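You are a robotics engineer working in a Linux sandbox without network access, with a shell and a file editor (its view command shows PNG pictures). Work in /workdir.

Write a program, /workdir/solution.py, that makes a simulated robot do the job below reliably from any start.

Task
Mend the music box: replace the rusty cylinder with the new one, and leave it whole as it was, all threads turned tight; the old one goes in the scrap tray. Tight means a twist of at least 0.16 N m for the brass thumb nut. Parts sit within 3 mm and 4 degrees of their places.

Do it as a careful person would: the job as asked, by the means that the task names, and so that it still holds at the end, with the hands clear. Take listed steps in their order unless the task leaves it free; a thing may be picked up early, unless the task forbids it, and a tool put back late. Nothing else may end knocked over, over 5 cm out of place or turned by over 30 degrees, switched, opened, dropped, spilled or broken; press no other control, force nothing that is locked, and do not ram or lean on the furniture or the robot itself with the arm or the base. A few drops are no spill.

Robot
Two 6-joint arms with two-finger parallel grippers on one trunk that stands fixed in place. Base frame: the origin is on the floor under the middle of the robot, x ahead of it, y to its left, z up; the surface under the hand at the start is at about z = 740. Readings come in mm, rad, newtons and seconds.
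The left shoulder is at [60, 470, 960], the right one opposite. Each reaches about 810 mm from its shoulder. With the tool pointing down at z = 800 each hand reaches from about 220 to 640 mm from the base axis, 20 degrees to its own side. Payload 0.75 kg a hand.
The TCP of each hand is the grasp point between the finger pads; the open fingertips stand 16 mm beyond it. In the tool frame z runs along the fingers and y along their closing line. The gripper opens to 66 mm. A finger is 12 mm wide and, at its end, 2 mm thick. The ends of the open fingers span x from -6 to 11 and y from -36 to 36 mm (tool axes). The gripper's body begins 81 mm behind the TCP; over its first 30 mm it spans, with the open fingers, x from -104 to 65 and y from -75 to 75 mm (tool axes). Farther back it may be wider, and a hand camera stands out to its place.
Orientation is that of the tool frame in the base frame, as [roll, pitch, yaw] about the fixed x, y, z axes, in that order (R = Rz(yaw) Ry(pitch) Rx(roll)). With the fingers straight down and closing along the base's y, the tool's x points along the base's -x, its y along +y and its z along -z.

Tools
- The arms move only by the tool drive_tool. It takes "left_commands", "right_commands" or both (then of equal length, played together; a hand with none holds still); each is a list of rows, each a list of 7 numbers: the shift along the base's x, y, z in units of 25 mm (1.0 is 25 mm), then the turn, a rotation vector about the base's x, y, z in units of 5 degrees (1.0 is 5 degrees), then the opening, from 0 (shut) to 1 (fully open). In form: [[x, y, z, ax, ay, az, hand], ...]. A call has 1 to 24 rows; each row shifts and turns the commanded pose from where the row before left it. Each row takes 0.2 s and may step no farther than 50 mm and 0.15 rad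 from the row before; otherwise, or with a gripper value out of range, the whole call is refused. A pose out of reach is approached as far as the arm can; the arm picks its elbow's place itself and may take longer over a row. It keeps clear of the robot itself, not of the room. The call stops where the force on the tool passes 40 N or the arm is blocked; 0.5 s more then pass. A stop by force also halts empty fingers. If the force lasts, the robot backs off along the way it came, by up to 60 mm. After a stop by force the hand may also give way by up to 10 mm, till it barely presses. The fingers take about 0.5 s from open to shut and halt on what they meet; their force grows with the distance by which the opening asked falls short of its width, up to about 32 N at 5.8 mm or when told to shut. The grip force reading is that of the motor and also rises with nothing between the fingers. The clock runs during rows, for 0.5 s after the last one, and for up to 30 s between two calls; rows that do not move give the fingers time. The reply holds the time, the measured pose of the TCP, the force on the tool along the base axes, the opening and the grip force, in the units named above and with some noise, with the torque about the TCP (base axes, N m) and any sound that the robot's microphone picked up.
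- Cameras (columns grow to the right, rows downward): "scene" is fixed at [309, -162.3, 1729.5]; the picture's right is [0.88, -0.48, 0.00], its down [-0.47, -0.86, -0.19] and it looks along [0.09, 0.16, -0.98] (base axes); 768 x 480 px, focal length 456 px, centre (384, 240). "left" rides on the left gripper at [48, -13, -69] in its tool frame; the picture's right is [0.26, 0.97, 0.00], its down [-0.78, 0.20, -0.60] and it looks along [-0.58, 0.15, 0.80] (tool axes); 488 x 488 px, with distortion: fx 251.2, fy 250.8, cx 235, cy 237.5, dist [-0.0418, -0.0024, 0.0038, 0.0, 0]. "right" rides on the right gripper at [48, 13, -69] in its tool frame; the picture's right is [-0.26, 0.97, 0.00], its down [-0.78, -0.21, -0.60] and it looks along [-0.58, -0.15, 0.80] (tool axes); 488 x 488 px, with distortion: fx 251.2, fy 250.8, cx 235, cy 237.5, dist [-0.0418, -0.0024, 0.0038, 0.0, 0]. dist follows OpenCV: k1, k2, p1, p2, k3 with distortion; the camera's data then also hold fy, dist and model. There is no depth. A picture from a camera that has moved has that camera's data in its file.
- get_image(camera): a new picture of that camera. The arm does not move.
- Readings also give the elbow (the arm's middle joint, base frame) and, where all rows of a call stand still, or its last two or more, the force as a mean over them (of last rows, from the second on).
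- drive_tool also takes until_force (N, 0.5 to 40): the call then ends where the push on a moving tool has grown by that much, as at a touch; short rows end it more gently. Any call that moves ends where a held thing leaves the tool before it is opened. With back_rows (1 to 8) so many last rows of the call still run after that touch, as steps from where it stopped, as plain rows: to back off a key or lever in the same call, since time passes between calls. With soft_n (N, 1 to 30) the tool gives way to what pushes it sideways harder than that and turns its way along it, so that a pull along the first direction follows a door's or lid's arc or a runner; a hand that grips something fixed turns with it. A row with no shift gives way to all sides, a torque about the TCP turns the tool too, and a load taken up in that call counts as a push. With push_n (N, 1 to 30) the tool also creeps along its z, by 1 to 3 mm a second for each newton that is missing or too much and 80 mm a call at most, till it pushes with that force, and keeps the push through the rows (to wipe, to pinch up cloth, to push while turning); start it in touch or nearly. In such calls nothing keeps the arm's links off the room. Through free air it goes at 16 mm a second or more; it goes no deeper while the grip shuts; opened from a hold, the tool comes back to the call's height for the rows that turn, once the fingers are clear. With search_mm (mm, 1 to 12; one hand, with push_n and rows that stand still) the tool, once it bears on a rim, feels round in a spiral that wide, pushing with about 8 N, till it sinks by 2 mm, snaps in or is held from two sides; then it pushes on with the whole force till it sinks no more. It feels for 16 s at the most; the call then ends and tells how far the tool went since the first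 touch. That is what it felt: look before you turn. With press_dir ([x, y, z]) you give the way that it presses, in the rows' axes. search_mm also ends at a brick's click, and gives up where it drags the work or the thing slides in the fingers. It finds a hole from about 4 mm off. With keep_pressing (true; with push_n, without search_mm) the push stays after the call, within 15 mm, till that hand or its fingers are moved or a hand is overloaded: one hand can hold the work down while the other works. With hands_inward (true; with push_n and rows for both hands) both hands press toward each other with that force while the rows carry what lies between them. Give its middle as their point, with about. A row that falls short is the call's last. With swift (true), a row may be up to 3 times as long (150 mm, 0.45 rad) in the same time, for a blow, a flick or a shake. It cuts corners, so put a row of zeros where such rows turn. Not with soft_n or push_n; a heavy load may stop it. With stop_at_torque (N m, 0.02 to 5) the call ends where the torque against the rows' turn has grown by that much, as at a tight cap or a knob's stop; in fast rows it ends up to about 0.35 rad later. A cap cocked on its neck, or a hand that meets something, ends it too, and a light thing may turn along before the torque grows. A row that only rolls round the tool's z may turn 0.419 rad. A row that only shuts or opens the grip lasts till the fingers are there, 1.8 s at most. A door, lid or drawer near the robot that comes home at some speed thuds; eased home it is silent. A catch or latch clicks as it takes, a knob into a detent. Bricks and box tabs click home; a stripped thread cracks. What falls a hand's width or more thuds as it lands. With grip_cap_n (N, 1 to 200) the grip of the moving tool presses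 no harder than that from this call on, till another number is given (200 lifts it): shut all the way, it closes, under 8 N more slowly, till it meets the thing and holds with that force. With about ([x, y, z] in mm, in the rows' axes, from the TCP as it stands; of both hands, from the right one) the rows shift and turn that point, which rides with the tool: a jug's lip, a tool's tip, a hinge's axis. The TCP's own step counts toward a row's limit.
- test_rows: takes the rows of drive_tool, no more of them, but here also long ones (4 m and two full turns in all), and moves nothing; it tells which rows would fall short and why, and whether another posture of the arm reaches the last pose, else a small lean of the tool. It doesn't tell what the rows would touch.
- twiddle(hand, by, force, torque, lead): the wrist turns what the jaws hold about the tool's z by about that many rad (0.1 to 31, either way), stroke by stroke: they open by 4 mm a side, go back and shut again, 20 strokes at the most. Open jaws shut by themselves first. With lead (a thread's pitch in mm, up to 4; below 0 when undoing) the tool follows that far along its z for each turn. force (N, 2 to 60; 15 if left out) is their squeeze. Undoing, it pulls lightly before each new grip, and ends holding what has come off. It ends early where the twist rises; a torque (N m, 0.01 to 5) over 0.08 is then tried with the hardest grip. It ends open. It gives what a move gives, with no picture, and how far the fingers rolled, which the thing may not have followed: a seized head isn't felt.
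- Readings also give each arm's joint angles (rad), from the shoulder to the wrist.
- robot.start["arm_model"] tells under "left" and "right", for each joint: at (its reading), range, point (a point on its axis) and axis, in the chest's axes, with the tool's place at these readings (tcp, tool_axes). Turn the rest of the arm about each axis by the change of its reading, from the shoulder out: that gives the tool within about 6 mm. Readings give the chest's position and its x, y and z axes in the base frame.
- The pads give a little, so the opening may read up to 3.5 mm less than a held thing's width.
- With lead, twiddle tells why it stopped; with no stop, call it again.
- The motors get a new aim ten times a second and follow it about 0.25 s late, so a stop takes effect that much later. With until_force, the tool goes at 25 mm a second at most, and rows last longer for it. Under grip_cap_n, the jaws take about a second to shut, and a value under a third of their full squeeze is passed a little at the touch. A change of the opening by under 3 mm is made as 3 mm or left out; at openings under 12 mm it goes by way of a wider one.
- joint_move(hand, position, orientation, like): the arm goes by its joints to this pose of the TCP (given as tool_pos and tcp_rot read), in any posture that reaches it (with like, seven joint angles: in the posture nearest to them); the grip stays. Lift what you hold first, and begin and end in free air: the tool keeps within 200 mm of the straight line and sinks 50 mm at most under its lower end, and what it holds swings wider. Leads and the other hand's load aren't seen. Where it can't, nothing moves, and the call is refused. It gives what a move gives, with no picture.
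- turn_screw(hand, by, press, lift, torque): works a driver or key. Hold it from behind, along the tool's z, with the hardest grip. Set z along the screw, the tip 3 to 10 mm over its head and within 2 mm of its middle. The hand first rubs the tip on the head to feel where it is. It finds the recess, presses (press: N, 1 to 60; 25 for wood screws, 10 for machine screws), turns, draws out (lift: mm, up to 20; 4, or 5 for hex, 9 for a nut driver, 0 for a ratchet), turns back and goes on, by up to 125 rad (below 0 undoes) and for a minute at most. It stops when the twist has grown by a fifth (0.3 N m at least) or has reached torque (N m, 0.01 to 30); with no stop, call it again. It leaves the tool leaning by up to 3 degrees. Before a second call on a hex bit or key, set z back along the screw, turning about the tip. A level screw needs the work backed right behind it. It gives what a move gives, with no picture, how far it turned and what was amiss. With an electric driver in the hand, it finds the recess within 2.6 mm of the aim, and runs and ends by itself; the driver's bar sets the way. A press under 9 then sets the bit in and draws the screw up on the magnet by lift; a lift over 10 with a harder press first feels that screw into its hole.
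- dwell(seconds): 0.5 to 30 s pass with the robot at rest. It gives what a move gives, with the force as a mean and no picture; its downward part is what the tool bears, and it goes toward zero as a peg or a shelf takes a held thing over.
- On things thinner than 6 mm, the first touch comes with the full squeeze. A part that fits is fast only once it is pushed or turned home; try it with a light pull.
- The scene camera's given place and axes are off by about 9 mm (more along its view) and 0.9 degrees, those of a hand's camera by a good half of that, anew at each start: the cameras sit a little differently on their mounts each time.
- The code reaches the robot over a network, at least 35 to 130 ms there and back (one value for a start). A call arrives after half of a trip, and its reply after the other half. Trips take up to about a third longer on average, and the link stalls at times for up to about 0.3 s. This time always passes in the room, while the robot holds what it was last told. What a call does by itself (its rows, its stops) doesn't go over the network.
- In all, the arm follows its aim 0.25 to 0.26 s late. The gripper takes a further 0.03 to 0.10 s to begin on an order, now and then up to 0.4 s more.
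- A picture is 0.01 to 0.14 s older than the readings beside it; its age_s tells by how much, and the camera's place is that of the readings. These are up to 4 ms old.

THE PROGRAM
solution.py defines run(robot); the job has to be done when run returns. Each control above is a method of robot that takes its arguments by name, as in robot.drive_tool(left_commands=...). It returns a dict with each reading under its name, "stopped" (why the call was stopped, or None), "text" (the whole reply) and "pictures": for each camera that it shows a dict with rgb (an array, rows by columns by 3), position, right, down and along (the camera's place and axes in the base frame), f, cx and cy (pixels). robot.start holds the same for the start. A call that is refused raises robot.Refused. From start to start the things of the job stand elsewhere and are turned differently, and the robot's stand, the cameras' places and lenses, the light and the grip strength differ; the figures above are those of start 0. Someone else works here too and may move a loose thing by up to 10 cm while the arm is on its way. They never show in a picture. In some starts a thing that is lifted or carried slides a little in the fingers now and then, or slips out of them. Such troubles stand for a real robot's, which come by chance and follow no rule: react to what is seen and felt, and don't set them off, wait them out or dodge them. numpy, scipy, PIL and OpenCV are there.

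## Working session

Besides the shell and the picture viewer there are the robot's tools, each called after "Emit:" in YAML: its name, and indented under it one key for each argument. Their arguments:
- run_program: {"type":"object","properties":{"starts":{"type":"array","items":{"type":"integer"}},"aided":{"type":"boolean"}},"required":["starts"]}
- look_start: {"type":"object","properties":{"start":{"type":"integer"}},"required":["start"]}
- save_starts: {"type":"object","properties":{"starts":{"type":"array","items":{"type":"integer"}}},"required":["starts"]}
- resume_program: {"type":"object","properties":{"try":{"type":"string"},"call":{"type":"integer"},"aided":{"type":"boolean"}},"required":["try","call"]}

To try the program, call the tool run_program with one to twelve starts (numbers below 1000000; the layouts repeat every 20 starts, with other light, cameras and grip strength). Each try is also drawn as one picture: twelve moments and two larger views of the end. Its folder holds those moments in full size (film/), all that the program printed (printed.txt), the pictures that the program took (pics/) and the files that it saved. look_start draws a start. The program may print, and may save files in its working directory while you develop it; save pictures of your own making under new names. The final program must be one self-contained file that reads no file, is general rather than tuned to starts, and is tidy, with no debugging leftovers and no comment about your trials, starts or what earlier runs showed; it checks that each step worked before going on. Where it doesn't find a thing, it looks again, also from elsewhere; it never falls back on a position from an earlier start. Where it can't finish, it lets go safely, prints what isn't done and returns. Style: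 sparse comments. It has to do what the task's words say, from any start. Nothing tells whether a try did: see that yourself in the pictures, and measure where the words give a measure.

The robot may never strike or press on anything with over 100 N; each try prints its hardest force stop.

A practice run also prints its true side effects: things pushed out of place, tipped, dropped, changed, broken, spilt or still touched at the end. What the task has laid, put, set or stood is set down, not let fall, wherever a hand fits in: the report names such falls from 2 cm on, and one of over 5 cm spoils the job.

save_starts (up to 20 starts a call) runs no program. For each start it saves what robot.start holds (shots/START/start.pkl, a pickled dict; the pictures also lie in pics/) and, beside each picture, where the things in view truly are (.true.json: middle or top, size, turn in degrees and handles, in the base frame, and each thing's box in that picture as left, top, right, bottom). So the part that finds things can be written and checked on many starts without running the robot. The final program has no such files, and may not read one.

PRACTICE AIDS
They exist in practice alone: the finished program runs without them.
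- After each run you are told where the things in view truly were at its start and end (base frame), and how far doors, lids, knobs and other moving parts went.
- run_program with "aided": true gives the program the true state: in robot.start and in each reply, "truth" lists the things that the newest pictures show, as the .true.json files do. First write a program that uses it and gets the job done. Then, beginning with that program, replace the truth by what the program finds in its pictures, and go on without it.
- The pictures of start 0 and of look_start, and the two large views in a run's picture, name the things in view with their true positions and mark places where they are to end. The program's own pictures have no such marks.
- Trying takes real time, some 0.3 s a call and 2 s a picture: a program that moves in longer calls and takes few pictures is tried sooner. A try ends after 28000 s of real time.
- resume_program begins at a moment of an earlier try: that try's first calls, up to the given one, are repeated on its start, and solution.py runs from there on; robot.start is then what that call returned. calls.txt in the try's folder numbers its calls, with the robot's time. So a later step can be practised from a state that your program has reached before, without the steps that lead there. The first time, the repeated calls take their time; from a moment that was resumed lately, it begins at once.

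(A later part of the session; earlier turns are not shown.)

```bash
cd /workdir; cat src/c_sight.py
```

```text
class Shape:
    """A part in its own axes: convex solids that hide things, and the edges it is known by."""

    def __init__(self):
        self.solids, self.points, self.tangents, self.flanks = [], [], [], []
        self.skin = np.zeros((0, 3))

    def solid(self, corners):
        hull = ConvexHull(corners)
        self.solids.append(np.unique(hull.equations.round(6), axis=0))
        pairs = {tuple(sorted(pair)) for face in hull.simplices for pair in itertools.combinations(face, 2)}
        skin = np.vstack([self.skin] + [np.linspace(a, b, int(np.linalg.norm(b - a) / 5) + 2)
                                        for a, b in hull.points[np.array(sorted(pairs))]])
        self.skin = skin[np.unique(np.round(skin / 2.5), axis=0, return_index=True)[1]]
        return self

    def box(self, xs, ys, zs):
        return self.solid(list(itertools.product(xs, ys, zs)))

    def line(self, a, b, gap=2.0):
        a, b = np.array(a, float), np.array(b, float)
        n = max(int(np.linalg.norm(b - a) / gap), 2)
        self.points += list(a + (b - a) * ((np.arange(n) + 0.5) / n)[:, None])
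        self.tangents += [unit(b - a)] * n
        return self

    def frame(self, xs, ys, z, cut=0.5, gap=2.0):
        for x in xs:
            self.line((x, ys[0] + cut, z), (x, ys[1] - cut, z), gap)
        for y in ys:
            self.line((xs[0] + cut, y, z), (xs[1] - cut, y, z), gap)
        return self

    def block(self, xs, ys, zs, gap=2.0, foot=False):
        self.box(xs, ys, zs).frame(xs, ys, zs[1], gap=gap)
        for x, y in itertools.product(xs, ys):
            self.line((x, y, zs[0] + 0.5), (x, y, zs[1] - 0.5), gap)
        return self.frame(xs, ys, zs[0], gap=gap) if foot else self

    def ring(self, centre, radius, axis=2, gap=1.5):
        out = spokes(axis, max(int(2 * np.pi * radius / gap), 12))
        self.points += list(centre + radius * out)
        self.tangents += list(np.cross(np.eye(3)[axis], out))
        return self

    def drum(self, a, b, radius, ends=(0, 1), gap=1.5):
        a, b = np.array(a, float), np.array(b, float)
        axis = np.abs(b - a).argmax()
        self.solid(np.vstack([a + radius * spokes(axis, 16), b + radius * spokes(axis, 16)]))
        self.flanks.append((a, b, radius, gap))
        for end in ends:
            self.ring((a, b)[end], radius, axis, gap)
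        return self

    def edges(self, eye):
        """Edge points and their directions, as seen from eye."""
        flanks = Shape()
        for a, b, radius, gap in self.flanks:
            axis = unit(b - a)
            out = eye - a - axis * ((eye - a) @ axis)
            k = radius / max(np.linalg.norm(out), 1e-6)
            for side in (1, -1) if k < 0.9 else ():
                d = radius * (k * unit(out) + side * np.sqrt(1 - k * k) * np.cross(axis, unit(out)))
                flanks.line(a + d, b + d, gap)
        return np.array(self.points + flanks.points), np.array(self.tangents + flanks.tangents)

    def hides(self, points, eye, margin=-0.25):
        hidden = np.zeros(len(points), bool)
        for faces in self.solids:
            start = points @ faces[:, :3].T + faces[:, 3] - margin
            rate = (eye - points) @ faces[:, :3].T
            t = -start / np.where(np.abs(rate) < 1e-9, 1e-9, rate)
            hidden |= np.where(rate <= -1e-9, t, 0).max(1) < np.minimum(np.where(rate > -1e-9, t, 1).min(1), 1)
        return hidden

    def distance(self, points):
        """At most the distance from each point to the shape; below zero inside it."""
        starts = np.cumsum([0] + [len(faces) for faces in self.solids[:-1]])
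        faces = np.vstack(self.solids)
        return np.maximum.reduceat(points @ faces[:, :3].T + faces[:, 3], starts, axis=1).min(1)


def clearance(movers, things, enough=40.0):
    """The least gap between two lists of (shape, pose), up to enough."""
    least = enough
    for pair in itertools.product(movers, things):
        for (a, at), (b, where) in (pair, pair[::-1]):
            points = (where.inv() * at)(a.skin)
            points = points[np.all((points > b.skin.min(0) - enough) & (points < b.skin.max(0) + enough), axis=1)]
            if len(points):
                least = min(least, b.distance(points).min())
    return least


def headroom(movers):
    """How far the lowest point of a list of (shape, pose) is above what lies under it, board or table."""
    points = np.vstack([pose(shape.skin) for shape, pose in movers])
    return (points[:, 2] - np.where(off_mat(points) > 5, TABLE_Z, MAT_Z)).min()


def spokes(axis, n):
    a = 2 * np.pi * np.arange(n) / n
    return np.roll(np.c_[np.zeros(n), np.cos(a), np.sin(a)], axis, 1)


@functools.lru_cache(None)
def hand_shape(opening, whole=True):
    shape = Shape()
    for corners in finger_corners(opening):
        shape.solid(corners)
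    if whole:
        shape.box((-104, 65), (-75, 75), (-81, -180)).box((25, 75), (-38, 38), (-52, -81))
    return shape


class Sighting:
    """The visible edges of a part in one view, with the picture's contrast across each."""

    def __init__(self, view, shape, pose, others, reach):
        eye = view.pose.p
        points, tangents = shape.edges(pose.inv()(eye))
        world = pose(points)
        uv = view.project(world)
        keep = view.contains(uv, 4) & (unit(world - eye) @ view.pose.R[:, 2] > 0.45)
        keep[keep] = ~shape.hides(points[keep], pose.inv()(eye))
        fingers = (hand_shape(round(view.opening), False), view.tool, 0.3)
        for other, where, margin in [(s, p, -0.25) for s, p in others] + [fingers]:
            keep[keep] = ~other.hides(where.inv()(world[keep]), where.inv()(eye), margin)
        self.view, self.points, self.uv = view, points[keep], uv[keep]
        along = view.project(pose(self.points + 0.1 * tangents[keep])) - self.uv
        self.normals = unit(along[:, ::-1] * [-1, 1])
        self.steps = np.arange(-reach, reach + 0.01, 0.5)
        self.contrast = np.zeros((len(self.points), len(self.steps)))
        if len(self.points):
            across = self.uv[:, None] + np.arange(-reach - 1.5, reach + 1.51, 0.5)[:, None] * self.normals[:, None]
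            profile = sum(view.sample(across + k * unit(along)[:, None]) for k in (-1.5, 0, 1.5)) / 3
            step = (profile[:, 6:] + profile[:, 5:-1] + profile[:, 4:-2]
                    - profile[:, :-6] - profile[:, 1:-5] - profile[:, 2:-4]) / 3
            across = across[:, 3:-3]
            self.contrast = np.linalg.norm(step, axis=2) / view.sample(across, view.light) * view.contains(across, 1)

    def offsets(self, pose):
        return ((self.view.project(pose(self.points)) - self.uv) * self.normals).sum(1)

    def slopes(self, pose):
        at = self.offsets(pose)
        return np.stack([(self.offsets(pose.moved(d * 1e-3)) - at) * 1e3 for d in np.eye(6)], 1)

    def peaks(self):
        c = self.contrast
        left, mid, right = c[:, :-2], c[:, 1:-1], c[:, 2:]
        is_peak = (mid > left) & (mid >= right) & (mid > 0.06)
        where = self.steps[1:-1] + 0.25 * (left - right) / np.minimum(left - 2 * mid + right, -1e-6)
        return where, is_peak * mid / (mid + 0.15)


class Fit:
    """A part's pose as matched to its edges in some views, with how well it matches."""

    def __init__(self, views, shape, guess, spread, others=(), frame=None):
        """spread: how far the guess may be off along and about the axes of frame (by default its own)."""
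        frame, spread = frame or guess, np.array(spread, float)
        basis = np.kron(np.eye(2), frame.R)
        basis[:3, 3:] = np.cross(frame.R.T, guess.p - frame.p).T
        basis = (basis * spread)[:, spread > 0]
        self.pose, self.share, self.count = guess, 0.0, 0
        x = self.search(views, shape, others, basis)
        for widths in ((2.0, 1.5, 1.2), (1.0, 0.8, 0.8)):
            self.pose = guess.moved(basis @ x)
            seen = [Sighting(view, shape, self.pose, others, 4) for view in views]
            where, strength = [np.vstack(a) for a in zip(*[s.peaks() for s in seen])]
            J, x0 = np.vstack([s.slopes(self.pose) for s in seen]) @ basis, x.copy()
            for width in np.repeat(widths, 3):
                e = where - (J @ (x - x0))[:, None]
                w = strength * np.exp(-0.5 * (e / width) ** 2)
                w /= w.sum(1, keepdims=True) + 0.25
                info = J.T @ (J * w.sum(1)[:, None]) + np.eye(len(x))
                x = x + np.linalg.solve(info, J.T @ (w * e).sum(1) - x)
        self.pose = guess.moved(basis @ x)
        self.hits = (strength * np.exp(-0.5 * (e / 0.8) ** 2)).max(1, initial=0)
        self.count, self.share = len(e), self.hits.sum() / max(len(e), 10)
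        self.guess, self.basis, self.spread, self.x, self.info = guess, basis, spread, x, info

    def temper(self, drift):
        """Weighs the match against a guess that is good to drift, unless the part has plainly moved."""
        prior = np.diag((np.array(drift)[self.spread > 0] / self.spread[self.spread > 0]) ** 2)
        surprise = np.linalg.solve(prior + 25 * np.linalg.inv(self.info), self.x)
        self.chi = self.x @ surprise
        if self.x @ surprise < 12:
            self.pose = self.guess.moved(self.basis @ prior @ surprise)
        return self

    def search(self, views, shape, others, basis):
        """Tries poses all over the spread, closing in on the best."""
        seen = [Sighting(view, shape, self.pose, others, 1) for view in views]
        J = np.vstack([s.slopes(self.pose) for s in seen]) @ basis
        n = basis.shape[1]
        if len(J) < 10:
            return np.zeros(n)
        reach = int(np.clip(1.5 * np.linalg.norm(J, axis=1).max(), 4, 60))
        contrast = np.vstack([Sighting(view, shape, self.pose, others, reach).contrast for view in views])
        every = max(len(J) // 250, 1)
        contrast, J = (contrast / (contrast + 0.2))[::every].astype(np.float32), J[::every]
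        rng, rows = np.random.default_rng(0), np.arange(len(J))
        xs = np.vstack([np.zeros(n), rng.uniform(-1.2, 1.2, (1500, n))])
        for size in (0.25, 0.12, 0.06, 0.03, 0):
            blurred = cv2.GaussianBlur(contrast, (0, 0), max(size * reach / 2, 1.0), sigmaY=0.01)
            index = np.clip(np.round(2 * (xs @ J.T + reach)).astype(int), 0, 4 * reach)
            score = blurred[rows, index].mean(1) - 0.01 * (xs ** 2).sum(1)
            best = xs[np.argsort(-score)[:20]]
            xs = np.vstack([best, (best + size * rng.normal(size=(30, 20, n)) * 0.7).reshape(-1, n)])
        return best[0]


def edge_map(views, xs, ys, z, others):
    """Seen from above at one level: how strong an edge is for each of eight directions."""
    X, Y = np.meshgrid(xs, ys, indexing='ij')
    points = np.dstack([X, Y, np.full_like(X, z)])
    total, weight = np.zeros((8,) + X.shape, np.float32), np.zeros(X.shape, np.float32)
    for view in views:
        uv = view.project(points)
        rays = unit(points - view.pose.p)
        seen = view.sees(uv) & (rays @ view.pose.R[:, 2] > 0.45) & (rays[..., 2] < -0.4)
        for other, where in others:
            if where(other.skin)[:, 2].max() > z:
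                seen[seen] = ~other.hides(where.inv()(points[seen]), where.inv()(view.pose.p), 1.0)
        image, light = view.sample(uv), view.sample(uv, view.light)
        bare = cv2.erode(is_blue(image).astype(np.uint8), np.ones((3, 3), np.uint8)) > 0
        gx, gy = cv2.Sobel(image, -1, 0, 1) / 4, cv2.Sobel(image, -1, 1, 0) / 4
        r = np.array([np.linalg.norm(gx * np.cos(a) + gy * np.sin(a), axis=2) for a in np.arange(8) * np.pi / 8])
        r = np.maximum(r - 1.5 * np.roll(r, 4, 0), 0) / light * ~bare
        total += np.array([cv2.dilate(m, np.ones((2, 2), np.uint8)) for m in r / (r + 0.12)]) * seen
        weight += seen
    return np.array([cv2.GaussianBlur(m, (0, 0), 0.8) for m in (total + 0.001) / (weight + 0.01)])


def scan(views, shape, rest, low, high, period, others, count):
    """Likely poses, between two corners on the mat, of a part that lies like rest but for its place and yaw."""
    cell = 2.0
    eye = rest.inv()(rest.p + 1e4 * UP)
    points, tangents = shape.edges(eye)
    up = rest.R.T @ UP
    keep = (np.abs(tangents @ up) < 0.5) & ~shape.hides(points, eye) & (shape.distance(points + 3 * up) > 0.3)
    every = max(keep.sum() // 90, 1)
    points, tangents = rest(points[keep][::every]), tangents[keep][::every] @ rest.R.T
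    pad = int(np.linalg.norm(points[:, :2], axis=1).max() / cell) + 2
    xs, ys = [np.arange(a - pad * cell, b + pad * cell, cell) for a, b in zip(low, high)]
    levels = np.round((points[:, 2] - rest.p[2]) / 4)
    maps = {k: edge_map(views, xs, ys, points[levels == k, 2].mean(), others) for k in set(levels)}
    nx, ny = len(xs) - 2 * pad, len(ys) - 2 * pad
    yaws = np.linspace(0, period, max(int(period * pad / 2.5), 1), endpoint=False)
    scores = np.zeros((len(yaws), nx, ny), np.float32)
    for score, yaw in zip(scores, yaws):
        index = pad + np.round(points @ rot(yaw * UP).T / cell).astype(int)
        bins = np.round((np.arctan2(tangents[:, 1], tangents[:, 0]) + yaw) * 8 / np.pi + 4).astype(int) % 8
        for (i, j, _), k, direction in zip(index, levels, bins):
            score += maps[k][direction, i:i + nx, j:j + ny]
    poses = []
    for _ in range(count):
        k, i, j = np.unravel_index(scores.argmax(), scores.shape)
        poses.append(flat(xs[i + pad], ys[j + pad], 0, yaws[k]) * rest)
        near = np.abs(wrap(yaws - yaws[k], period)) < max(0.3, 8 / pad)
        scores[near, max(i - 5, 0):i + 6, max(j - 5, 0):j + 6] = 0
    return poses
```

```bash
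cd /workdir; cat src/d_parts.py
```

```text
def case_shape():
    s = Shape().block((-118.5, 118.5), (-59.6, 59.6), (0, 37.5), 5).block((-112, 112), (-51.8, 51.8), (39, 45.2), 4)
    s.block((-33, 43), (-44, -2), (67.3, 69.3), 3).block((-33, 43), (-44, -24), (45, 67.3), 3)
    s.drum((-66, -28, 45), (-66, -28, 62), 16, gap=2.5).box((118, 143), (-20, 20), (2, 38))
    for k in (-1, 0, 1):
        s.ring(np.array([5.1 + 27 * k, -34, 69.8]), 3.4)
    for k in (-1, 1):
        s.block(sorted((47 * k, 93.7 * k)), (0.3, 23.7), (45, 72), 3, foot=True)
        s.drum((82 * k, 12, 72), (82 * k, 12, 84), 3, (), 1.0)
    return s


def cover_shape():
    s = Shape().block((-119.1, 119.1), (-59.1, 59.1), (0, 70), 4, foot=True)
    s.solids.clear()
    for k in (-1, 1):
        s.box(sorted((113 * k, 119.1 * k)), (-59.1, 59.1), (0, 70))
        s.box((-119.1, 119.1), sorted((53 * k, 59.1 * k)), (0, 70))
        s.box(sorted((104 * k, 119.1 * k)), (-59.1, 59.1), (65, 70))
        s.box((-119.1, 119.1), sorted((44 * k, 59.1 * k)), (65, 70))
        s.frame(sorted((16 * k, 104 * k)), (-44, 44), 70, cut=7, gap=3)
    return s.box((-16, 16), (-59.1, 59.1), (65, 70)).drum((0, 0, 84), (0, 0, 91.5), 10, (1,), 1.0)


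def bridge_shape():
    s = Shape().block((-53, 53), (-5.7, 5.7), (15.3, 23.5), foot=True)
    for k in (-1, 1):
        s.block(sorted((47.1 * k, 93.9 * k)), (-11.8, 11.8), (0.2, 4.6), foot=True)
        s.block(sorted((47.5 * k, 53 * k)), (-5.7, 5.7), (4.6, 23.5))
        s.ring(np.array([82 * k, 0, 4.8]), 3.5, gap=1.0)
    return s


def nut_shape():
    s = Shape().drum((0, 0, 15.8), (0, 0, 26), 13.0, (0,), 1.0).drum((0, 0, 0), (0, 0, 15.8), 7.35, (0,), 1.0)
    s.solid(np.vstack([12.25 * spokes(2, 16) + 26.9 * UP, 20 * UP]))
    return s.ring(26.9 * UP, 12.25, gap=1.0).ring(26.9 * UP, 3.1, gap=0.6)


def cylinder_shape():
    s = Shape().drum((-33.2, 0, 0), (43.2, 0, 0), 12.9).drum((-45, 0, 0), (-39.8, 0, 0), 15.7)
    return s.drum((-58.5, 0, 0), (58.5, 0, 0), 3)


def tray_shape():
    s = Shape().box((-90, 90), (-50, 50), (0, 4)).frame((-94.5, 94.5), (-53.9, 53.9), 25, cut=14, gap=4)
    for out in spokes(2, 24):
        s.points.append(np.sign(out) * (80.5, 39.9, 0) + 14 * out + 25 * UP)
        s.tangents.append(np.cross(UP, out))
    for k in (-1, 1):
        s.box(sorted((92 * k, 94 * k)), (-54, 54), (0, 25)).box((-94, 94), sorted((52 * k, 54 * k)), (0, 25))
    return s


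def fittings_shape():
    """The cradles and pegs that are fixed on the board."""
    s = Shape()
    for x, y in itertools.product((-80, -20), (-177, -283)):
        s.box((x - 11.5, x + 11.5), (y - 5, y + 5), (MAT_Z, MAT_Z + 25))
    for y in (-45, 45):
        s.box((-94, -86), (y - 4, y + 4), (MAT_Z, MAT_Z + 9))
    return s


def tipped(shape, turn):
    """The pose in which a shape, turned like this, touches level ground about the origin."""
    skin = shape.skin @ rot(turn).T
    return Pose((*-(skin.min(0) + skin.max(0))[:2] / 2, -skin[:, 2].min()), rot(turn))


CASE, COVER, BRIDGE, NUT, CYLINDER = case_shape(), cover_shape(), bridge_shape(), nut_shape(), cylinder_shape()
TRAY, FITTINGS = tray_shape(), fittings_shape()
TRUNK = Shape().box((60, 185), (-640, 640), (740, 812))
BACKDROP = Shape().solid([(x, y, z) for x, z in ((190, 740), (325, 1040), (345, 740)) for y in (-270, 270)])
COVER_SEAT, BRIDGE_SEAT = Pose((0, 0, 39)), Pose((0, 12, 72))
CYLINDER_SEAT = Pose((0, 12, 68.3), rot([-0.56, 0, 0]))
NUT_SEATS = [Pose((-82, 12, 77)), Pose((82, 12, 77))]
CASE_LEVELS, TRAY_FLOOR = (45.2, 71.0), 5.0
CRADLES = np.array([(-80, -230, MAT_Z + 21), (-20, -230, MAT_Z + 21)])
LYING = Pose((0, 0, 14.0), rot([0, 0.023, 0]))
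NUT_RESTS = [tipped(NUT, (0, angle, 0)) for angle in (0, 1.231, np.pi / 2, np.pi)]
```

```bash
cd /workdir; sed -n 1,250p src/e_bench.py
```

```text
# A way to hold a part: the tool's pose in the part's axes, the width held and the opening to go round it.
Grip = collections.namedtuple('Grip', 'cost tool width opening')


class Part:
    """A loose thing. It lies by itself or rides with a carrier: a hand or another part."""

    def __init__(self, name, shape, period, seat=None, rests=(Pose(),), loose=(0, 1, 0)):
        """period: the yaw after which it looks the same; loose: how it can turn between the pads."""
        self.name, self.shape, self.period, self.seat, self.rests = name, shape, period, seat, rests
        self.loose = np.r_[1, 0, 1, loose]
        self.lever = np.abs(shape.skin[:, 0]).max()
        self.middle = (shape.skin[:, 2].min() + shape.skin[:, 2].max()) / 2 * UP
        self.carrier = self.local = self.grip = None
        self.lost, self.least_share = False, 0.33

    @property
    def pose(self):
        return self.carrier.pose * self.local if self.carrier else self.local

    @property
    def as_held(self):
        return self.grip._replace(cost=0, tool=self.local.inv())

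    def set(self, pose, carrier=None):
        self.carrier, self.local = carrier, carrier.pose.inv() * pose if carrier else pose

    def spread(self, size, play=0.0):
        """Freedom to shift by size on its support, and by play off it."""
        turns = np.array([play * (self.shape is not CYLINDER), play, size]) / max(self.lever, 25)
        return np.r_[size, size, play, turns]

    def apart(self, a, b):
        if not self.period:
            return np.linalg.norm(a([0 * UP, 2 * self.middle]) - b([0 * UP, 2 * self.middle]), axis=1).max()
        return np.linalg.norm(a(self.shape.skin) - b(self.shape.skin), axis=1).max()


def backed(pose, distance):
    return pose * Pose((0, 0, -distance))


def colours(views, points):
    return np.vstack([view.sample(uv)[view.sees(uv)] for view in views for uv in [view.project(points)]])


def drum_hue(views, pose):
    """About 0.2 for rust and 0.6 for brass."""
    c = colours(views, pose(list(itertools.product(range(-28, 39, 6), (-6, 0, 6), [0]))))
    return np.median(np.arctan2(c[:, 1] - c[:, 2], c[:, 0] - c[:, 2])) if len(c) else np.pi


class Bench:
    """What is known of the things on the board, and how the hands get about among them."""

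    def __init__(self, robot):
        self.cell = Cell(robot)
        self.case = Part('case', CASE, 2 * np.pi)
        self.cover = Part('cover', COVER, np.pi, COVER_SEAT, loose=(1, 1, 1))
        self.bridge = Part('bridge', BRIDGE, np.pi, BRIDGE_SEAT)
        self.nuts = [Part('thumb nut', NUT, 0, seat, NUT_RESTS, (0, 0, 0)) for seat in NUT_SEATS]
        self.old, self.new = [Part(f'{age} cylinder', CYLINDER, 2 * np.pi, CYLINDER_SEAT, [LYING])
                              for age in ('rusty', 'new')]
        self.tray = Part('scrap tray', TRAY, np.pi)
        self.parts = [self.case, self.cover, self.bridge, *self.nuts, self.old, self.new, self.tray]
        self.overviews, self.bad_spots, self.busy = [], [], None

    def others(self, *without):
        return [(p.shape, p.pose) for p in self.parts if p.local and not p.lost and p not in without]

    def things(self, *without):
        return [(FITTINGS, Pose()), (BACKDROP, Pose()), (TRUNK, self.cell.base)] + self.others(*without)

    def group(self, part):
        """The part with all that moves along with it."""
        root = self.case if part.carrier is self.case else part
        return [p for p in self.parts if root in (p, p.carrier)]

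    def held(self, arm):
        return next((p for p in self.parts if p.carrier is arm), None)

    def nearest_arm(self, point):
        return min(self.cell.arms, key=lambda arm: np.linalg.norm(arm.foot - point[:2]))

    def fit(self, part, views, guess, spread, frame=None):
        along = [p for p in self.group(part) if p is not part and part in (self.case, self.cover)]
        things = [(p.shape, guess * part.pose.inv() * p.pose) for p in along] + self.others(part, *along)
        frame = frame or flat(*guess(part.middle), guess.yaw)
        return Fit(views, part.shape, guess, spread, things + [(FITTINGS, Pose())], frame)

    def floor(self, part, point):
        """The level on which a part would lie there: table, board or tray."""
        if part.seat and self.tray.local and np.all(np.abs(self.tray.pose.inv()(point)[:2]) < (92, 52)):
            return MAT_Z + TRAY_FLOOR
        return ground(point)

    def guesses(self, part, views, centre, radius):
        """Poses in which a part might lie near centre: on the board, on the case or in its seat."""
        others, box = self.others(*self.group(part)), (centre[:2] - radius, centre[:2] + radius)
        levels, floor, guesses = [0], self.floor(part, centre), []
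        if part is self.cover:
            levels = [0, COVER_SEAT.p[2]] if self.case.local else [COVER_SEAT.p[2]]
        if part.seat and self.case.local and CASE.distance(self.case.pose.inv()([centre]))[0] < radius + 30:
            levels += () if part is self.cover else CASE_LEVELS
            seat = self.case.pose * part.seat.raised(6.5 * (part in self.nuts))
            guesses += [seat] if np.abs(seat.p - centre)[:2].max() < radius + 15 else []
        for rest, level in itertools.product(part.rests, levels):
            period = part.period or (2 * np.pi if np.sin(rest.tilt) > 0.1 else 0.1)
            found = scan(views, part.shape, rest.raised(floor + level), *box, period, others, 6 if part.period else 3)
            found += [guess * flat(0, 0, 0, np.pi) for guess in found[:2] if part.period > np.pi]
            guesses += [guess.raised(self.floor(part, guess.p) - floor) for guess in found
                        if not level or not self.case.local or clearance([(part.shape, guess)], others) < 4]
        if part is self.new:
            guesses += [flat(*cradle, yaw) for cradle in CRADLES for yaw in (-np.pi / 2, np.pi / 2)
                        if np.abs(cradle - centre)[:2].max() < radius + 15]
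        return [guess for guess in guesses if clearance([(part.shape, guess)], others) > -7]

    def search(self, part, views, centre, radius):
        """Matches for a part near centre, the best first."""
        guesses = self.guesses(part, views, centre, radius) if views else []
        fits = [self.fit(part, views, guess, part.spread(5)) for guess in guesses]
        if part.shape is CYLINDER:
            fits = [f for f in fits if abs(drum_hue(views, f.pose) - (0.07 if part is self.old else 0.77)) < 0.35]
        for twin in [pose(part.middle) for shape, pose in self.others(part) if shape is part.shape]:
            fits = [f for f in fits if np.linalg.norm(f.pose(part.middle) - twin) > 18]
        return sorted(fits, key=lambda f: -f.share * min(f.count / 100, 1))

    def accept(self, part, fit, least):
        if fit.share < least or fit.count < 40:
            return False
        pose = fit.pose
        if part.local and part.period == np.pi and abs(wrap(pose.yaw - part.pose.yaw)) > np.pi / 2:
            pose = pose * flat(0, 0, 0, np.pi)
        if part.carrier is self.case:
            under = pose * part.local.inv()
            self.case.set(flat(*under.p[:2], self.case.pose.p[2], under.yaw))
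        part.set(pose, part.carrier)
        part.lost = False
        return True

    def look_at(self, arm, point, distance, turn=0.0, slant=-0.2):
        """Takes a picture in which the point lies clear of the fingers."""
        held = self.held(arm)
        movers = [(hand_shape(round(FULL_OPEN)), Pose())] + ([(held.shape, held.local)] if held else [])
        leans = sorted(np.arange(-0.2, 0.7, 0.16), key=lambda lean: abs(lean - slant))
        for more, swing, lean in itertools.product((0, 40, 80), (turn, turn / 2), leans):
            tool = hand_down((0, 0, 0), arm.bearing(point) + swing, lean)
            tool.p = point - (distance + more) * unit(tool.R @ (-0.25, 0, 1)) - tool(arm.mount().p)
            tool.p[2] = max(tool.p[2], 815 if self.case.local and not (held or self.cover.lost) else 905)
            if arm.stretch(tool) < 570 and arm.joints_for(tool) is not None and clearance(
                    [(shape, tool * at) for shape, at in movers], self.things(held)) > 18:
                arm.grip = 0.0 if held else 1.0
                self.travel(arm, tool)
                return [arm.look()]
        return []

    def examine(self, arm, part, point):
        """Looks at a place from above and from two sides. Gives the best match there, even askew, and the pictures."""
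        views = []
        for turn, slant in ((0, -0.2), (1.1, 0.28), (-1.1, 0.28)):
            views += self.look_at(arm, point, 130 + 0.6 * part.lever, turn, slant)
            fit = next(iter(self.search(part, views, point, 26)), None)
            if fit is None or fit.share < 0.27:
                return []
            point = fit.pose(part.middle)
        askew = self.fit(part, views, fit.pose, part.spread(6, 10))
        askew = self.fit(part, views, askew.pose, part.spread(3, 4))
        askew.share -= 0.07
        print('! examine %s %.2f %.2f' % (part.name, fit.share, askew.share), point, 'tilt %.0f' % np.degrees(fit.pose.tilt))
        return [(askew if askew.share > fit.share and fit.share < 0.45 else fit, views)]

    def find(self, arm, part, centre, radius, views=()):
        """Searches for a part near centre, then all over the board, asking less as it goes on. Gives close pictures."""
        views, tried, matches = list(views), [], []
        board = sorted(itertools.product((-90, 90), range(-350, 560, 180), [MAT_Z]),
                       key=lambda place: np.linalg.norm(place - centre))
        places = [(centre, None)] * bool(views) + [(centre + (dx, dy, 0), turn) for dx, dy, turn in (
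            (0, 0, 0), (40, -60, 0.6), (40, 60, -0.6), (-80, 0, 0))] + [(np.array(place), 0) for place in board]
        for n, (place, turn) in enumerate(places):
            if turn is not None:
                arm = arm if self.held(arm) or n < 4 else self.handiest(place)
                views = views[-1:] + self.look_at(arm, place, 230 + 0.6 * part.lever, turn)
            least = max((0.41 if part.period else 0.45) - 0.025 * n, 0.33)
            for fit in self.search(part, views, place, max(radius, min(50 * n, 180)))[:3]:
                point = fit.pose(part.middle)
                if fit.share > 0.3 and all(np.linalg.norm(point - other) > 20 for other in tried):
                    tried.append(point)
                    matches += self.examine(arm if self.held(arm) else self.handiest(point), part, point)
                for match, close in sorted(matches, key=lambda item: -item[0].share):
                    if self.accept(part, match, least):
                        return close
        raise Failed(f'the {part.name} is not to be found')

    def handiest(self, point):
        """The hand at work, unless the point lies too far from it."""
        if self.busy and np.linalg.norm(self.busy.foot - point[:2]) < 600:
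            return self.busy
        return self.nearest_arm(point)

    def track(self, arm, part, size=4.0, view=None):
        """Looks at a resting part, or at the case it sits in. Tells how far it is from where it was thought to be."""
        part = part if part is self.cover else part.carrier or part
        view, before = view or arm.look(), part.pose
        fit = self.fit(part, [view], before, part.spread(size)).temper(part.spread(0.4))
        if fit.share < 0.4:
            wide = self.fit(part, [view], before, part.spread(14))
            fit = wide if wide.share > fit.share + 0.06 else fit
        if self.accept(part, fit, part.least_share - 0.07 * (self.held(arm) is self.cover)):
            return part.apart(part.pose, before)
        self.find(arm, part, before(part.middle) * (1, 1, 0) + MAT_Z * UP, 120, [view])
        if part.apart(part.pose, fit.pose) < 2:
            part.least_share = max(fit.share - 0.05, 0.15)
        return np.inf

    def feel(self, arm):
        part = self.held(arm)
        if part and arm.opening < part.grip.width - 5:
            part.set(part.pose)
            part.lost = True
            raise Failed(f'the {part.name} has slipped from the fingers')

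    def inspect(self, arm, view):
        """Finds how the held part sits in the fingers."""
        self.feel(arm)
        part = self.held(arm)
        fit = self.fit(part, [view], part.pose, part.loose * (2, 0, 3, 0.02, 0.05, 0.05), view.tool)
        fit.temper((0.6, 0, 4.0, 0.005, 0.008, 0.008))
        if fit.share < 0.45:
            wide = self.fit(part, [view], part.pose, part.loose * (8, 0, 8, 0.05, 0.3, 0.15), view.tool)
            fit = wide if wide.share > fit.share + 0.05 else fit
        if fit.share > 0.25:
            part.set(fit.pose, arm)

    def route(self, arm, stops, q, movers):
        """The least gap on straight ways from joints q through these poses."""
        things, least = self.things(self.held(arm)), 40.0
        for stop in stops:
            a, goal = arm.true_chain(q)[0], arm.joints_for(stop)
            n = int(max(np.linalg.norm(stop.p - a.p) / 15, np.abs(goal - q).max() / 0.12)) + 2
            for t in np.linspace(0, 1, n):
                tool = Pose(a.p + t * (stop.p - a.p), arm.true_chain(q + t * (goal - q))[0].R)
                placed = [(shape, tool * at) for shape, at in movers]
                least = min(least, clearance(placed, things, 20), headroom(placed))
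            q = goal
        return least

    def travel(self, arm, goal):
        """Goes to a pose by the lowest way that keeps the hand and its load clear of everything."""
        if arm.joints_for(goal) is None:
            raise Failed(f'the {arm.name} hand cannot reach its work')
```

```bash
cd /workdir; sed -n 251,481p src/e_bench.py
```

```text
        if self.busy not in (None, arm):
            self.retire(self.busy)
        part, start, self.busy = self.held(arm), arm.pose, arm
        movers = [(hand_shape(round(max(arm.opening, arm.grip * FULL_OPEN))), Pose())]
        movers += [(part.shape, part.local)] if part else []
        stops = [goal]
        if self.route(arm, stops, arm.q, movers) < 12:
            for level in np.arange(max(start.p[2], goal.p[2]), 1050, 12):
                stops = [self.above(arm, start, level), self.above(arm, goal, level), goal]
                if self.route(arm, stops[1:2], arm.joints_for(stops[0]), movers) > 14:
                    break
        for stop in stops:
            if np.abs(stop.minus(arm.pose) / [3, 3, 3, 0.02, 0.02, 0.02]).max() > 1:
                stopped = arm.move(stop, step=20.0 if part else 30.0)
                self.feel(arm)
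                if stopped:
                    raise Failed(f'the {arm.name} hand was stopped on its way')

    def above(self, arm, pose, level):
        """The pose lifted to a level, and drawn in as far as the arm's reach asks."""
        pose = pose.raised(level - pose.p[2])
        for _ in range(40):
            if arm.stretch(pose) < 594 and arm.joints_for(pose) is not None:
                return pose
            pose = pose.moved(np.r_[unit(arm.foot - pose.p[:2]) * (4 if arm.stretch(pose) > 400 else -4), 0])
        raise Failed(f'the {arm.name} hand finds no way')

    def retire(self, arm):
        arm.grip = 1.0
        self.travel(arm, self.cell.base * hand_down((300, 330 if arm is self.cell.left else -330, 1000), 0))

    def effort(self, arm, part, pose, grip, room=0):
        """What speaks against a grip on a part at a pose: a stretched arm, or other things close to the hand."""
        tool = pose * grip.tool
        hand = [(hand_shape(round(grip.opening + room)), tool)]
        q = arm.joints_for(tool) if arm.stretch(tool.raised(50)) < 597 and headroom(hand) > 0.5 else None
        if q is None:
            return np.inf
        gap = min(clearance(hand, self.things(part), 8), headroom(hand))
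        cramp = np.maximum(0.25 - np.minimum(q - arm.limits[:, 0], arm.limits[:, 1] - q), 0).sum()
        return (max(arm.stretch(tool) - 540, 0) / 25) ** 2 + max(6 - gap, 0) ** 2 / 6 + 14 * max(-gap, 0) + 10 * cramp

    def best_grip(self, arm, part, grips, poses, room=0):
        """The grip that costs least at all these poses of the part, with its cost."""
        least, best = np.inf, grips[0]
        for grip in sorted(grips, key=lambda grip: grip.cost):
            if grip.cost < least:
                cost = grip.cost + sum(self.effort(arm, part, pose, grip, room) for pose in poses)
                least, best = min((least, best), (cost, grip), key=lambda item: item[0])
        return least, best

    def reach_for(self, arm, part, grips, then=()):
        """Puts the open fingers round a part, looking again on the way. then: poses it is to be brought to."""
        tilt, blocked = part.pose.tilt, 0
        for _ in range(6):
            cost, grip = self.best_grip(arm, part, grips, [part.pose, *then])
            if cost > 100 or blocked > 2 or abs(part.pose.tilt - tilt) > 0.25:
                break
            arm.grip, part.grip = 1.0, grip
            self.travel(arm, self.within_reach(arm, part.pose * grip.tool, 60))
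            if self.track(arm, part) > 10:
                continue
            arm.grip = grip.opening / FULL_OPEN
            arm.move(backed(part.pose * grip.tool, 26), step=12.0)
            if self.track(arm, part, 2.0) > 5:
                continue
            if self.approach(arm, part.pose * grip.tool, 13.0 if self.effort(arm, part, part.pose, grip) < 5 else 24.0):
                return
            arm.move(backed(part.pose * grip.tool, 30), step=6.0)
            alike = [g.width == grip.width and np.abs(g.tool.R - grip.tool.R).max() < 0.15 for g in grips]
            grips, blocked = [g._replace(cost=g.cost + 8 * same) for g, same in zip(grips, alike)], blocked + 1
        raise Failed(f'the {arm.name} hand does not get round the {part.name}')

    def within_reach(self, arm, tool, distance):
        return self.above(arm, backed(tool, distance), backed(tool, distance).p[2])

    def close(self, arm, part):
        arm.set_grip(0)
        if abs(arm.opening - part.grip.width) > 3:
            arm.rest()
        return abs(arm.opening - part.grip.width) < 3

    def back_off(self, arm, opening):
        arm.set_grip(opening)
        arm.move(self.within_reach(arm, arm.pose, 35), step=12.0)
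        arm.grip = 1.0
        arm.move(self.within_reach(arm, arm.pose, 25))

    def let_go(self, arm, part, pose=None, carrier=None):
        part.set(pose or part.pose, carrier)
        self.back_off(arm, part.grip.opening)

    def pick(self, arm, part, grips, then=(), rise=25):
        for _ in range(4):
            self.reach_for(arm, part, grips, then)
            if self.close(arm, part):
                off = (arm.pose.inv() * part.pose * part.grip.tool).minus(Pose())
                part.set(arm.pose * Pose().moved(off * part.loose) * part.grip.tool.inv(), arm)
                self.inspect(arm, arm.look())
                return self.lift(arm, rise)
            self.back_off(arm, max(part.grip.opening, arm.opening + 6))
        raise Failed(f'the fingers do not close on the {part.name}')

    def lift(self, arm, rise):
        start, part = arm.pose, self.held(arm)
        for height, step in ((min(rise, 16), 3.0), (rise, 12.0)):
            if start.p[2] + height > arm.pose.p[2] + 4:
                stopped = arm.move(self.above(arm, start, start.p[2] + height), step=step)
                self.feel(arm)
                if stopped:
                    arm.move(start, step=3.0)
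                    self.let_go(arm, part)
                    raise Failed(f'the {part.name} does not come free')

    def creep(self, arm, goal, way=-UP, push=3.5, guided=1.0, beyond=4.0, play=0 * UP):
        """Goes on to a pose in short steps, till something holds the hand back by push. Tells how far is left.

        On the last, guided stretch it steers only along the direction play."""
        friction, force, left = [0.0], 0.0, (goal.p - arm.pose.p) @ way
        for _ in range(60):
            if force > push or left < -beyond:
                break
            e = goal.minus(arm.pose) - np.r_[left * way, 0, 0, 0]
            step = 0.6 * e * (np.abs(e) > [0.3, 0.3, 0.3, 0.009, 0.009, 0.003]) * (force < 2.5)
            if left <= guided:
                step = np.r_[step[:3] @ play * play, 0, 0, 0]
            stopped = arm.nudge(step + np.r_[np.clip(left / 3, 1.2, 2.5) * way, 0, 0, 0])
            self.feel(arm)
            left, before = (goal.p - arm.pose.p) @ way, left
            if stopped:
                return left
            force = -arm.force @ way - max(np.median(friction[-5:]), 0)
            if before - left > 0.8 and force < push + 3:
                friction.append(-arm.force @ way)
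                force = 0.0
        if force > 2:
            arm.nudge(np.r_[(1 - force) / 2.2 * way, 0, 0, 0])
        return left

    def approach(self, arm, goal, distance=9.0):
        """Brings the open fingers the last way to a pose; tells whether nothing was in their way."""
        return (arm.move(backed(goal, distance), step=4.0) is None
                and self.creep(arm, goal, goal.R[:, 2], 6.0, 0.0, -0.9) < 1.5)

    def clutter(self, points):
        """The share of these points at which the first pictures do not show plain wood."""
        c = colours(self.overviews, points)
        plain = (c[:, 0] > 1.08 * c[:, 2]) & (c[:, 1] > c[:, 2]) | (c[:, 1] > 240)
        return 1 - plain.sum() / max(len(c), len(points) / 2)

    def free_spot(self, part, near, turns, holds, keep_free=(), rest=None):
        """A roomy place near a point where the part can lie, and where each (arm, grips) can get at it."""
        things, skin = self.things(part) + self.bad_spots + list(keep_free), part.shape.skin
        rest = rest or part.rests[0]
        taken = np.vstack([pose(shape.skin) for shape, pose in things])
        taken = cKDTree(taken[taken[:, 2] < MAT_Z + rest(skin)[:, 2].max() + 12, :2])
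        outline = skin[::len(skin) // 40]
        ranked = []
        for x, y, turn in itertools.product(range(-170, 171, 12), range(-400, 600, 12), turns):
            if all(230 < np.hypot(*(arm.foot - (x, y))) < 570 for arm, _ in holds):
                spot = flat(x, y, ground((x, y)), part.pose.yaw + turn) * rest
                out = off_mat(spot(outline))
                if out.max() < -10 or (part is self.cover and out.min() > 12):
                    room = min(taken.query(spot(outline)[:, :2], distance_upper_bound=40)[0].min(),
                               np.abs(out).min() + 18)
                    cost = np.hypot(*(near[:2] - (x, y))) + 30 * abs(turn) + 0.3 * max(40 - room, 0) ** 2
                    ranked += [(cost, spot)] if room > 8 else []
        best = (np.inf, None)
        for cost, spot in sorted(ranked, key=lambda item: item[0]):
            cost += 1000 * self.clutter(spot(outline * (1.1, 1.1, 0))) if off_mat(spot.p) > 0 else 0
            if cost < best[0] and clearance([(part.shape, spot)], things) > 6:
                cost += 40 * sum(self.best_grip(arm, part, grips, [spot], 14)[0] for arm, grips in holds)
                best = min(best, (cost, spot), key=lambda item: item[0])
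        if best[1] is None:
            raise Failed(f'there is no room to put the {part.name} down')
        return best[1]

    def put(self, arm, part, spot):
        """Sets the held part down, lets go and looks where it has come to rest."""
        self.travel(arm, spot.raised(25) * part.local.inv())
        self.inspect(arm, arm.look())
        arm.move(spot.raised(9) * part.local.inv(), step=4.0)
        if self.creep(arm, spot * part.local.inv()) > 6:
            self.bad_spots.append((part.shape, spot))
            self.lift(arm, 25)
            raise Failed(f'something is in the way of the {part.name}')
        self.let_go(arm, part, spot.moved(part.pose.minus(spot) * (1, 1, 0, 0, 0, 1)))
        if spot.tilt < 0.05:
            self.track(arm, part)
        else:
            self.find(arm, part, spot.p, 60, [arm.look()])

    def seat(self, arm, part, entry, clear, rest=0.0, yaw=0.0):
        """Lowers the held part onto its seat in the case. It enters at height entry and comes to rest at rest."""
        def goal(height, trial=(0, 0, 0)):
            seat = flat(*trial[:2], height) * part.seat * flat(0, 0, 0, yaw + trial[2] / part.lever)
            return self.case.pose * seat * part.local.inv()

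        def check(size):
            view = arm.look()
            self.inspect(arm, view)
            return self.track(arm, self.case, size, view) < 6

        for trial in 1.1 * np.vstack([np.zeros((2, 3)), np.kron(np.eye(3)[[1, 0, 2]], [[1], [-1]])]):
            if np.linalg.norm((goal(0).p - arm.pose.p)[:2]) > 8:
                self.travel(arm, goal(clear))
                if not check(4.0):
                    continue
            arm.move(goal(entry + 13, trial), step=5.0)
            if check(2.0):
                play = self.case.pose.R[:, 0] * (part.shape is CYLINDER)
                left = self.creep(arm, goal(rest, trial), push=7.0, guided=entry - rest + 0.6, play=play)
                if left < 1.4 + (entry - rest) / 8:
                    return
                self.lift(arm, entry + 22 - rest - left)
        raise Failed(f'the {part.name} does not go into its place')

    def install(self, arm, part, entry, clear):
        """Seats the held part, lets go and looks whether it lies in its place."""
        self.seat(arm, part, entry, clear)
        self.let_go(arm, part, self.case.pose * part.seat, self.case)
        views, case = [arm.look()], self.case
        self.accept(case, self.fit(case, views, case.pose, case.spread(2)).temper(case.spread(0.4)), 0.36)
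        fit = self.fit(part, views, part.pose, part.spread(3, 4)).temper(part.spread(0.5, 0.3) + (1.5, 0, 0, 0, 0, 0))
        print('! installed', part.name, 'off %.1f share %.2f chi %.0f' % (part.apart(fit.pose, part.pose), fit.share, fit.chi))
        if fit.share < 0.3 or part.apart(fit.pose, part.pose) > 2.2:
            part.set(fit.pose)
            self.find(arm, part, part.pose.p, 40, views)
            if part.apart(part.pose, case.pose * part.seat) > 2.2:
                raise Failed(f'the {part.name} does not lie in its place')
            part.set(case.pose * part.seat, case)
```

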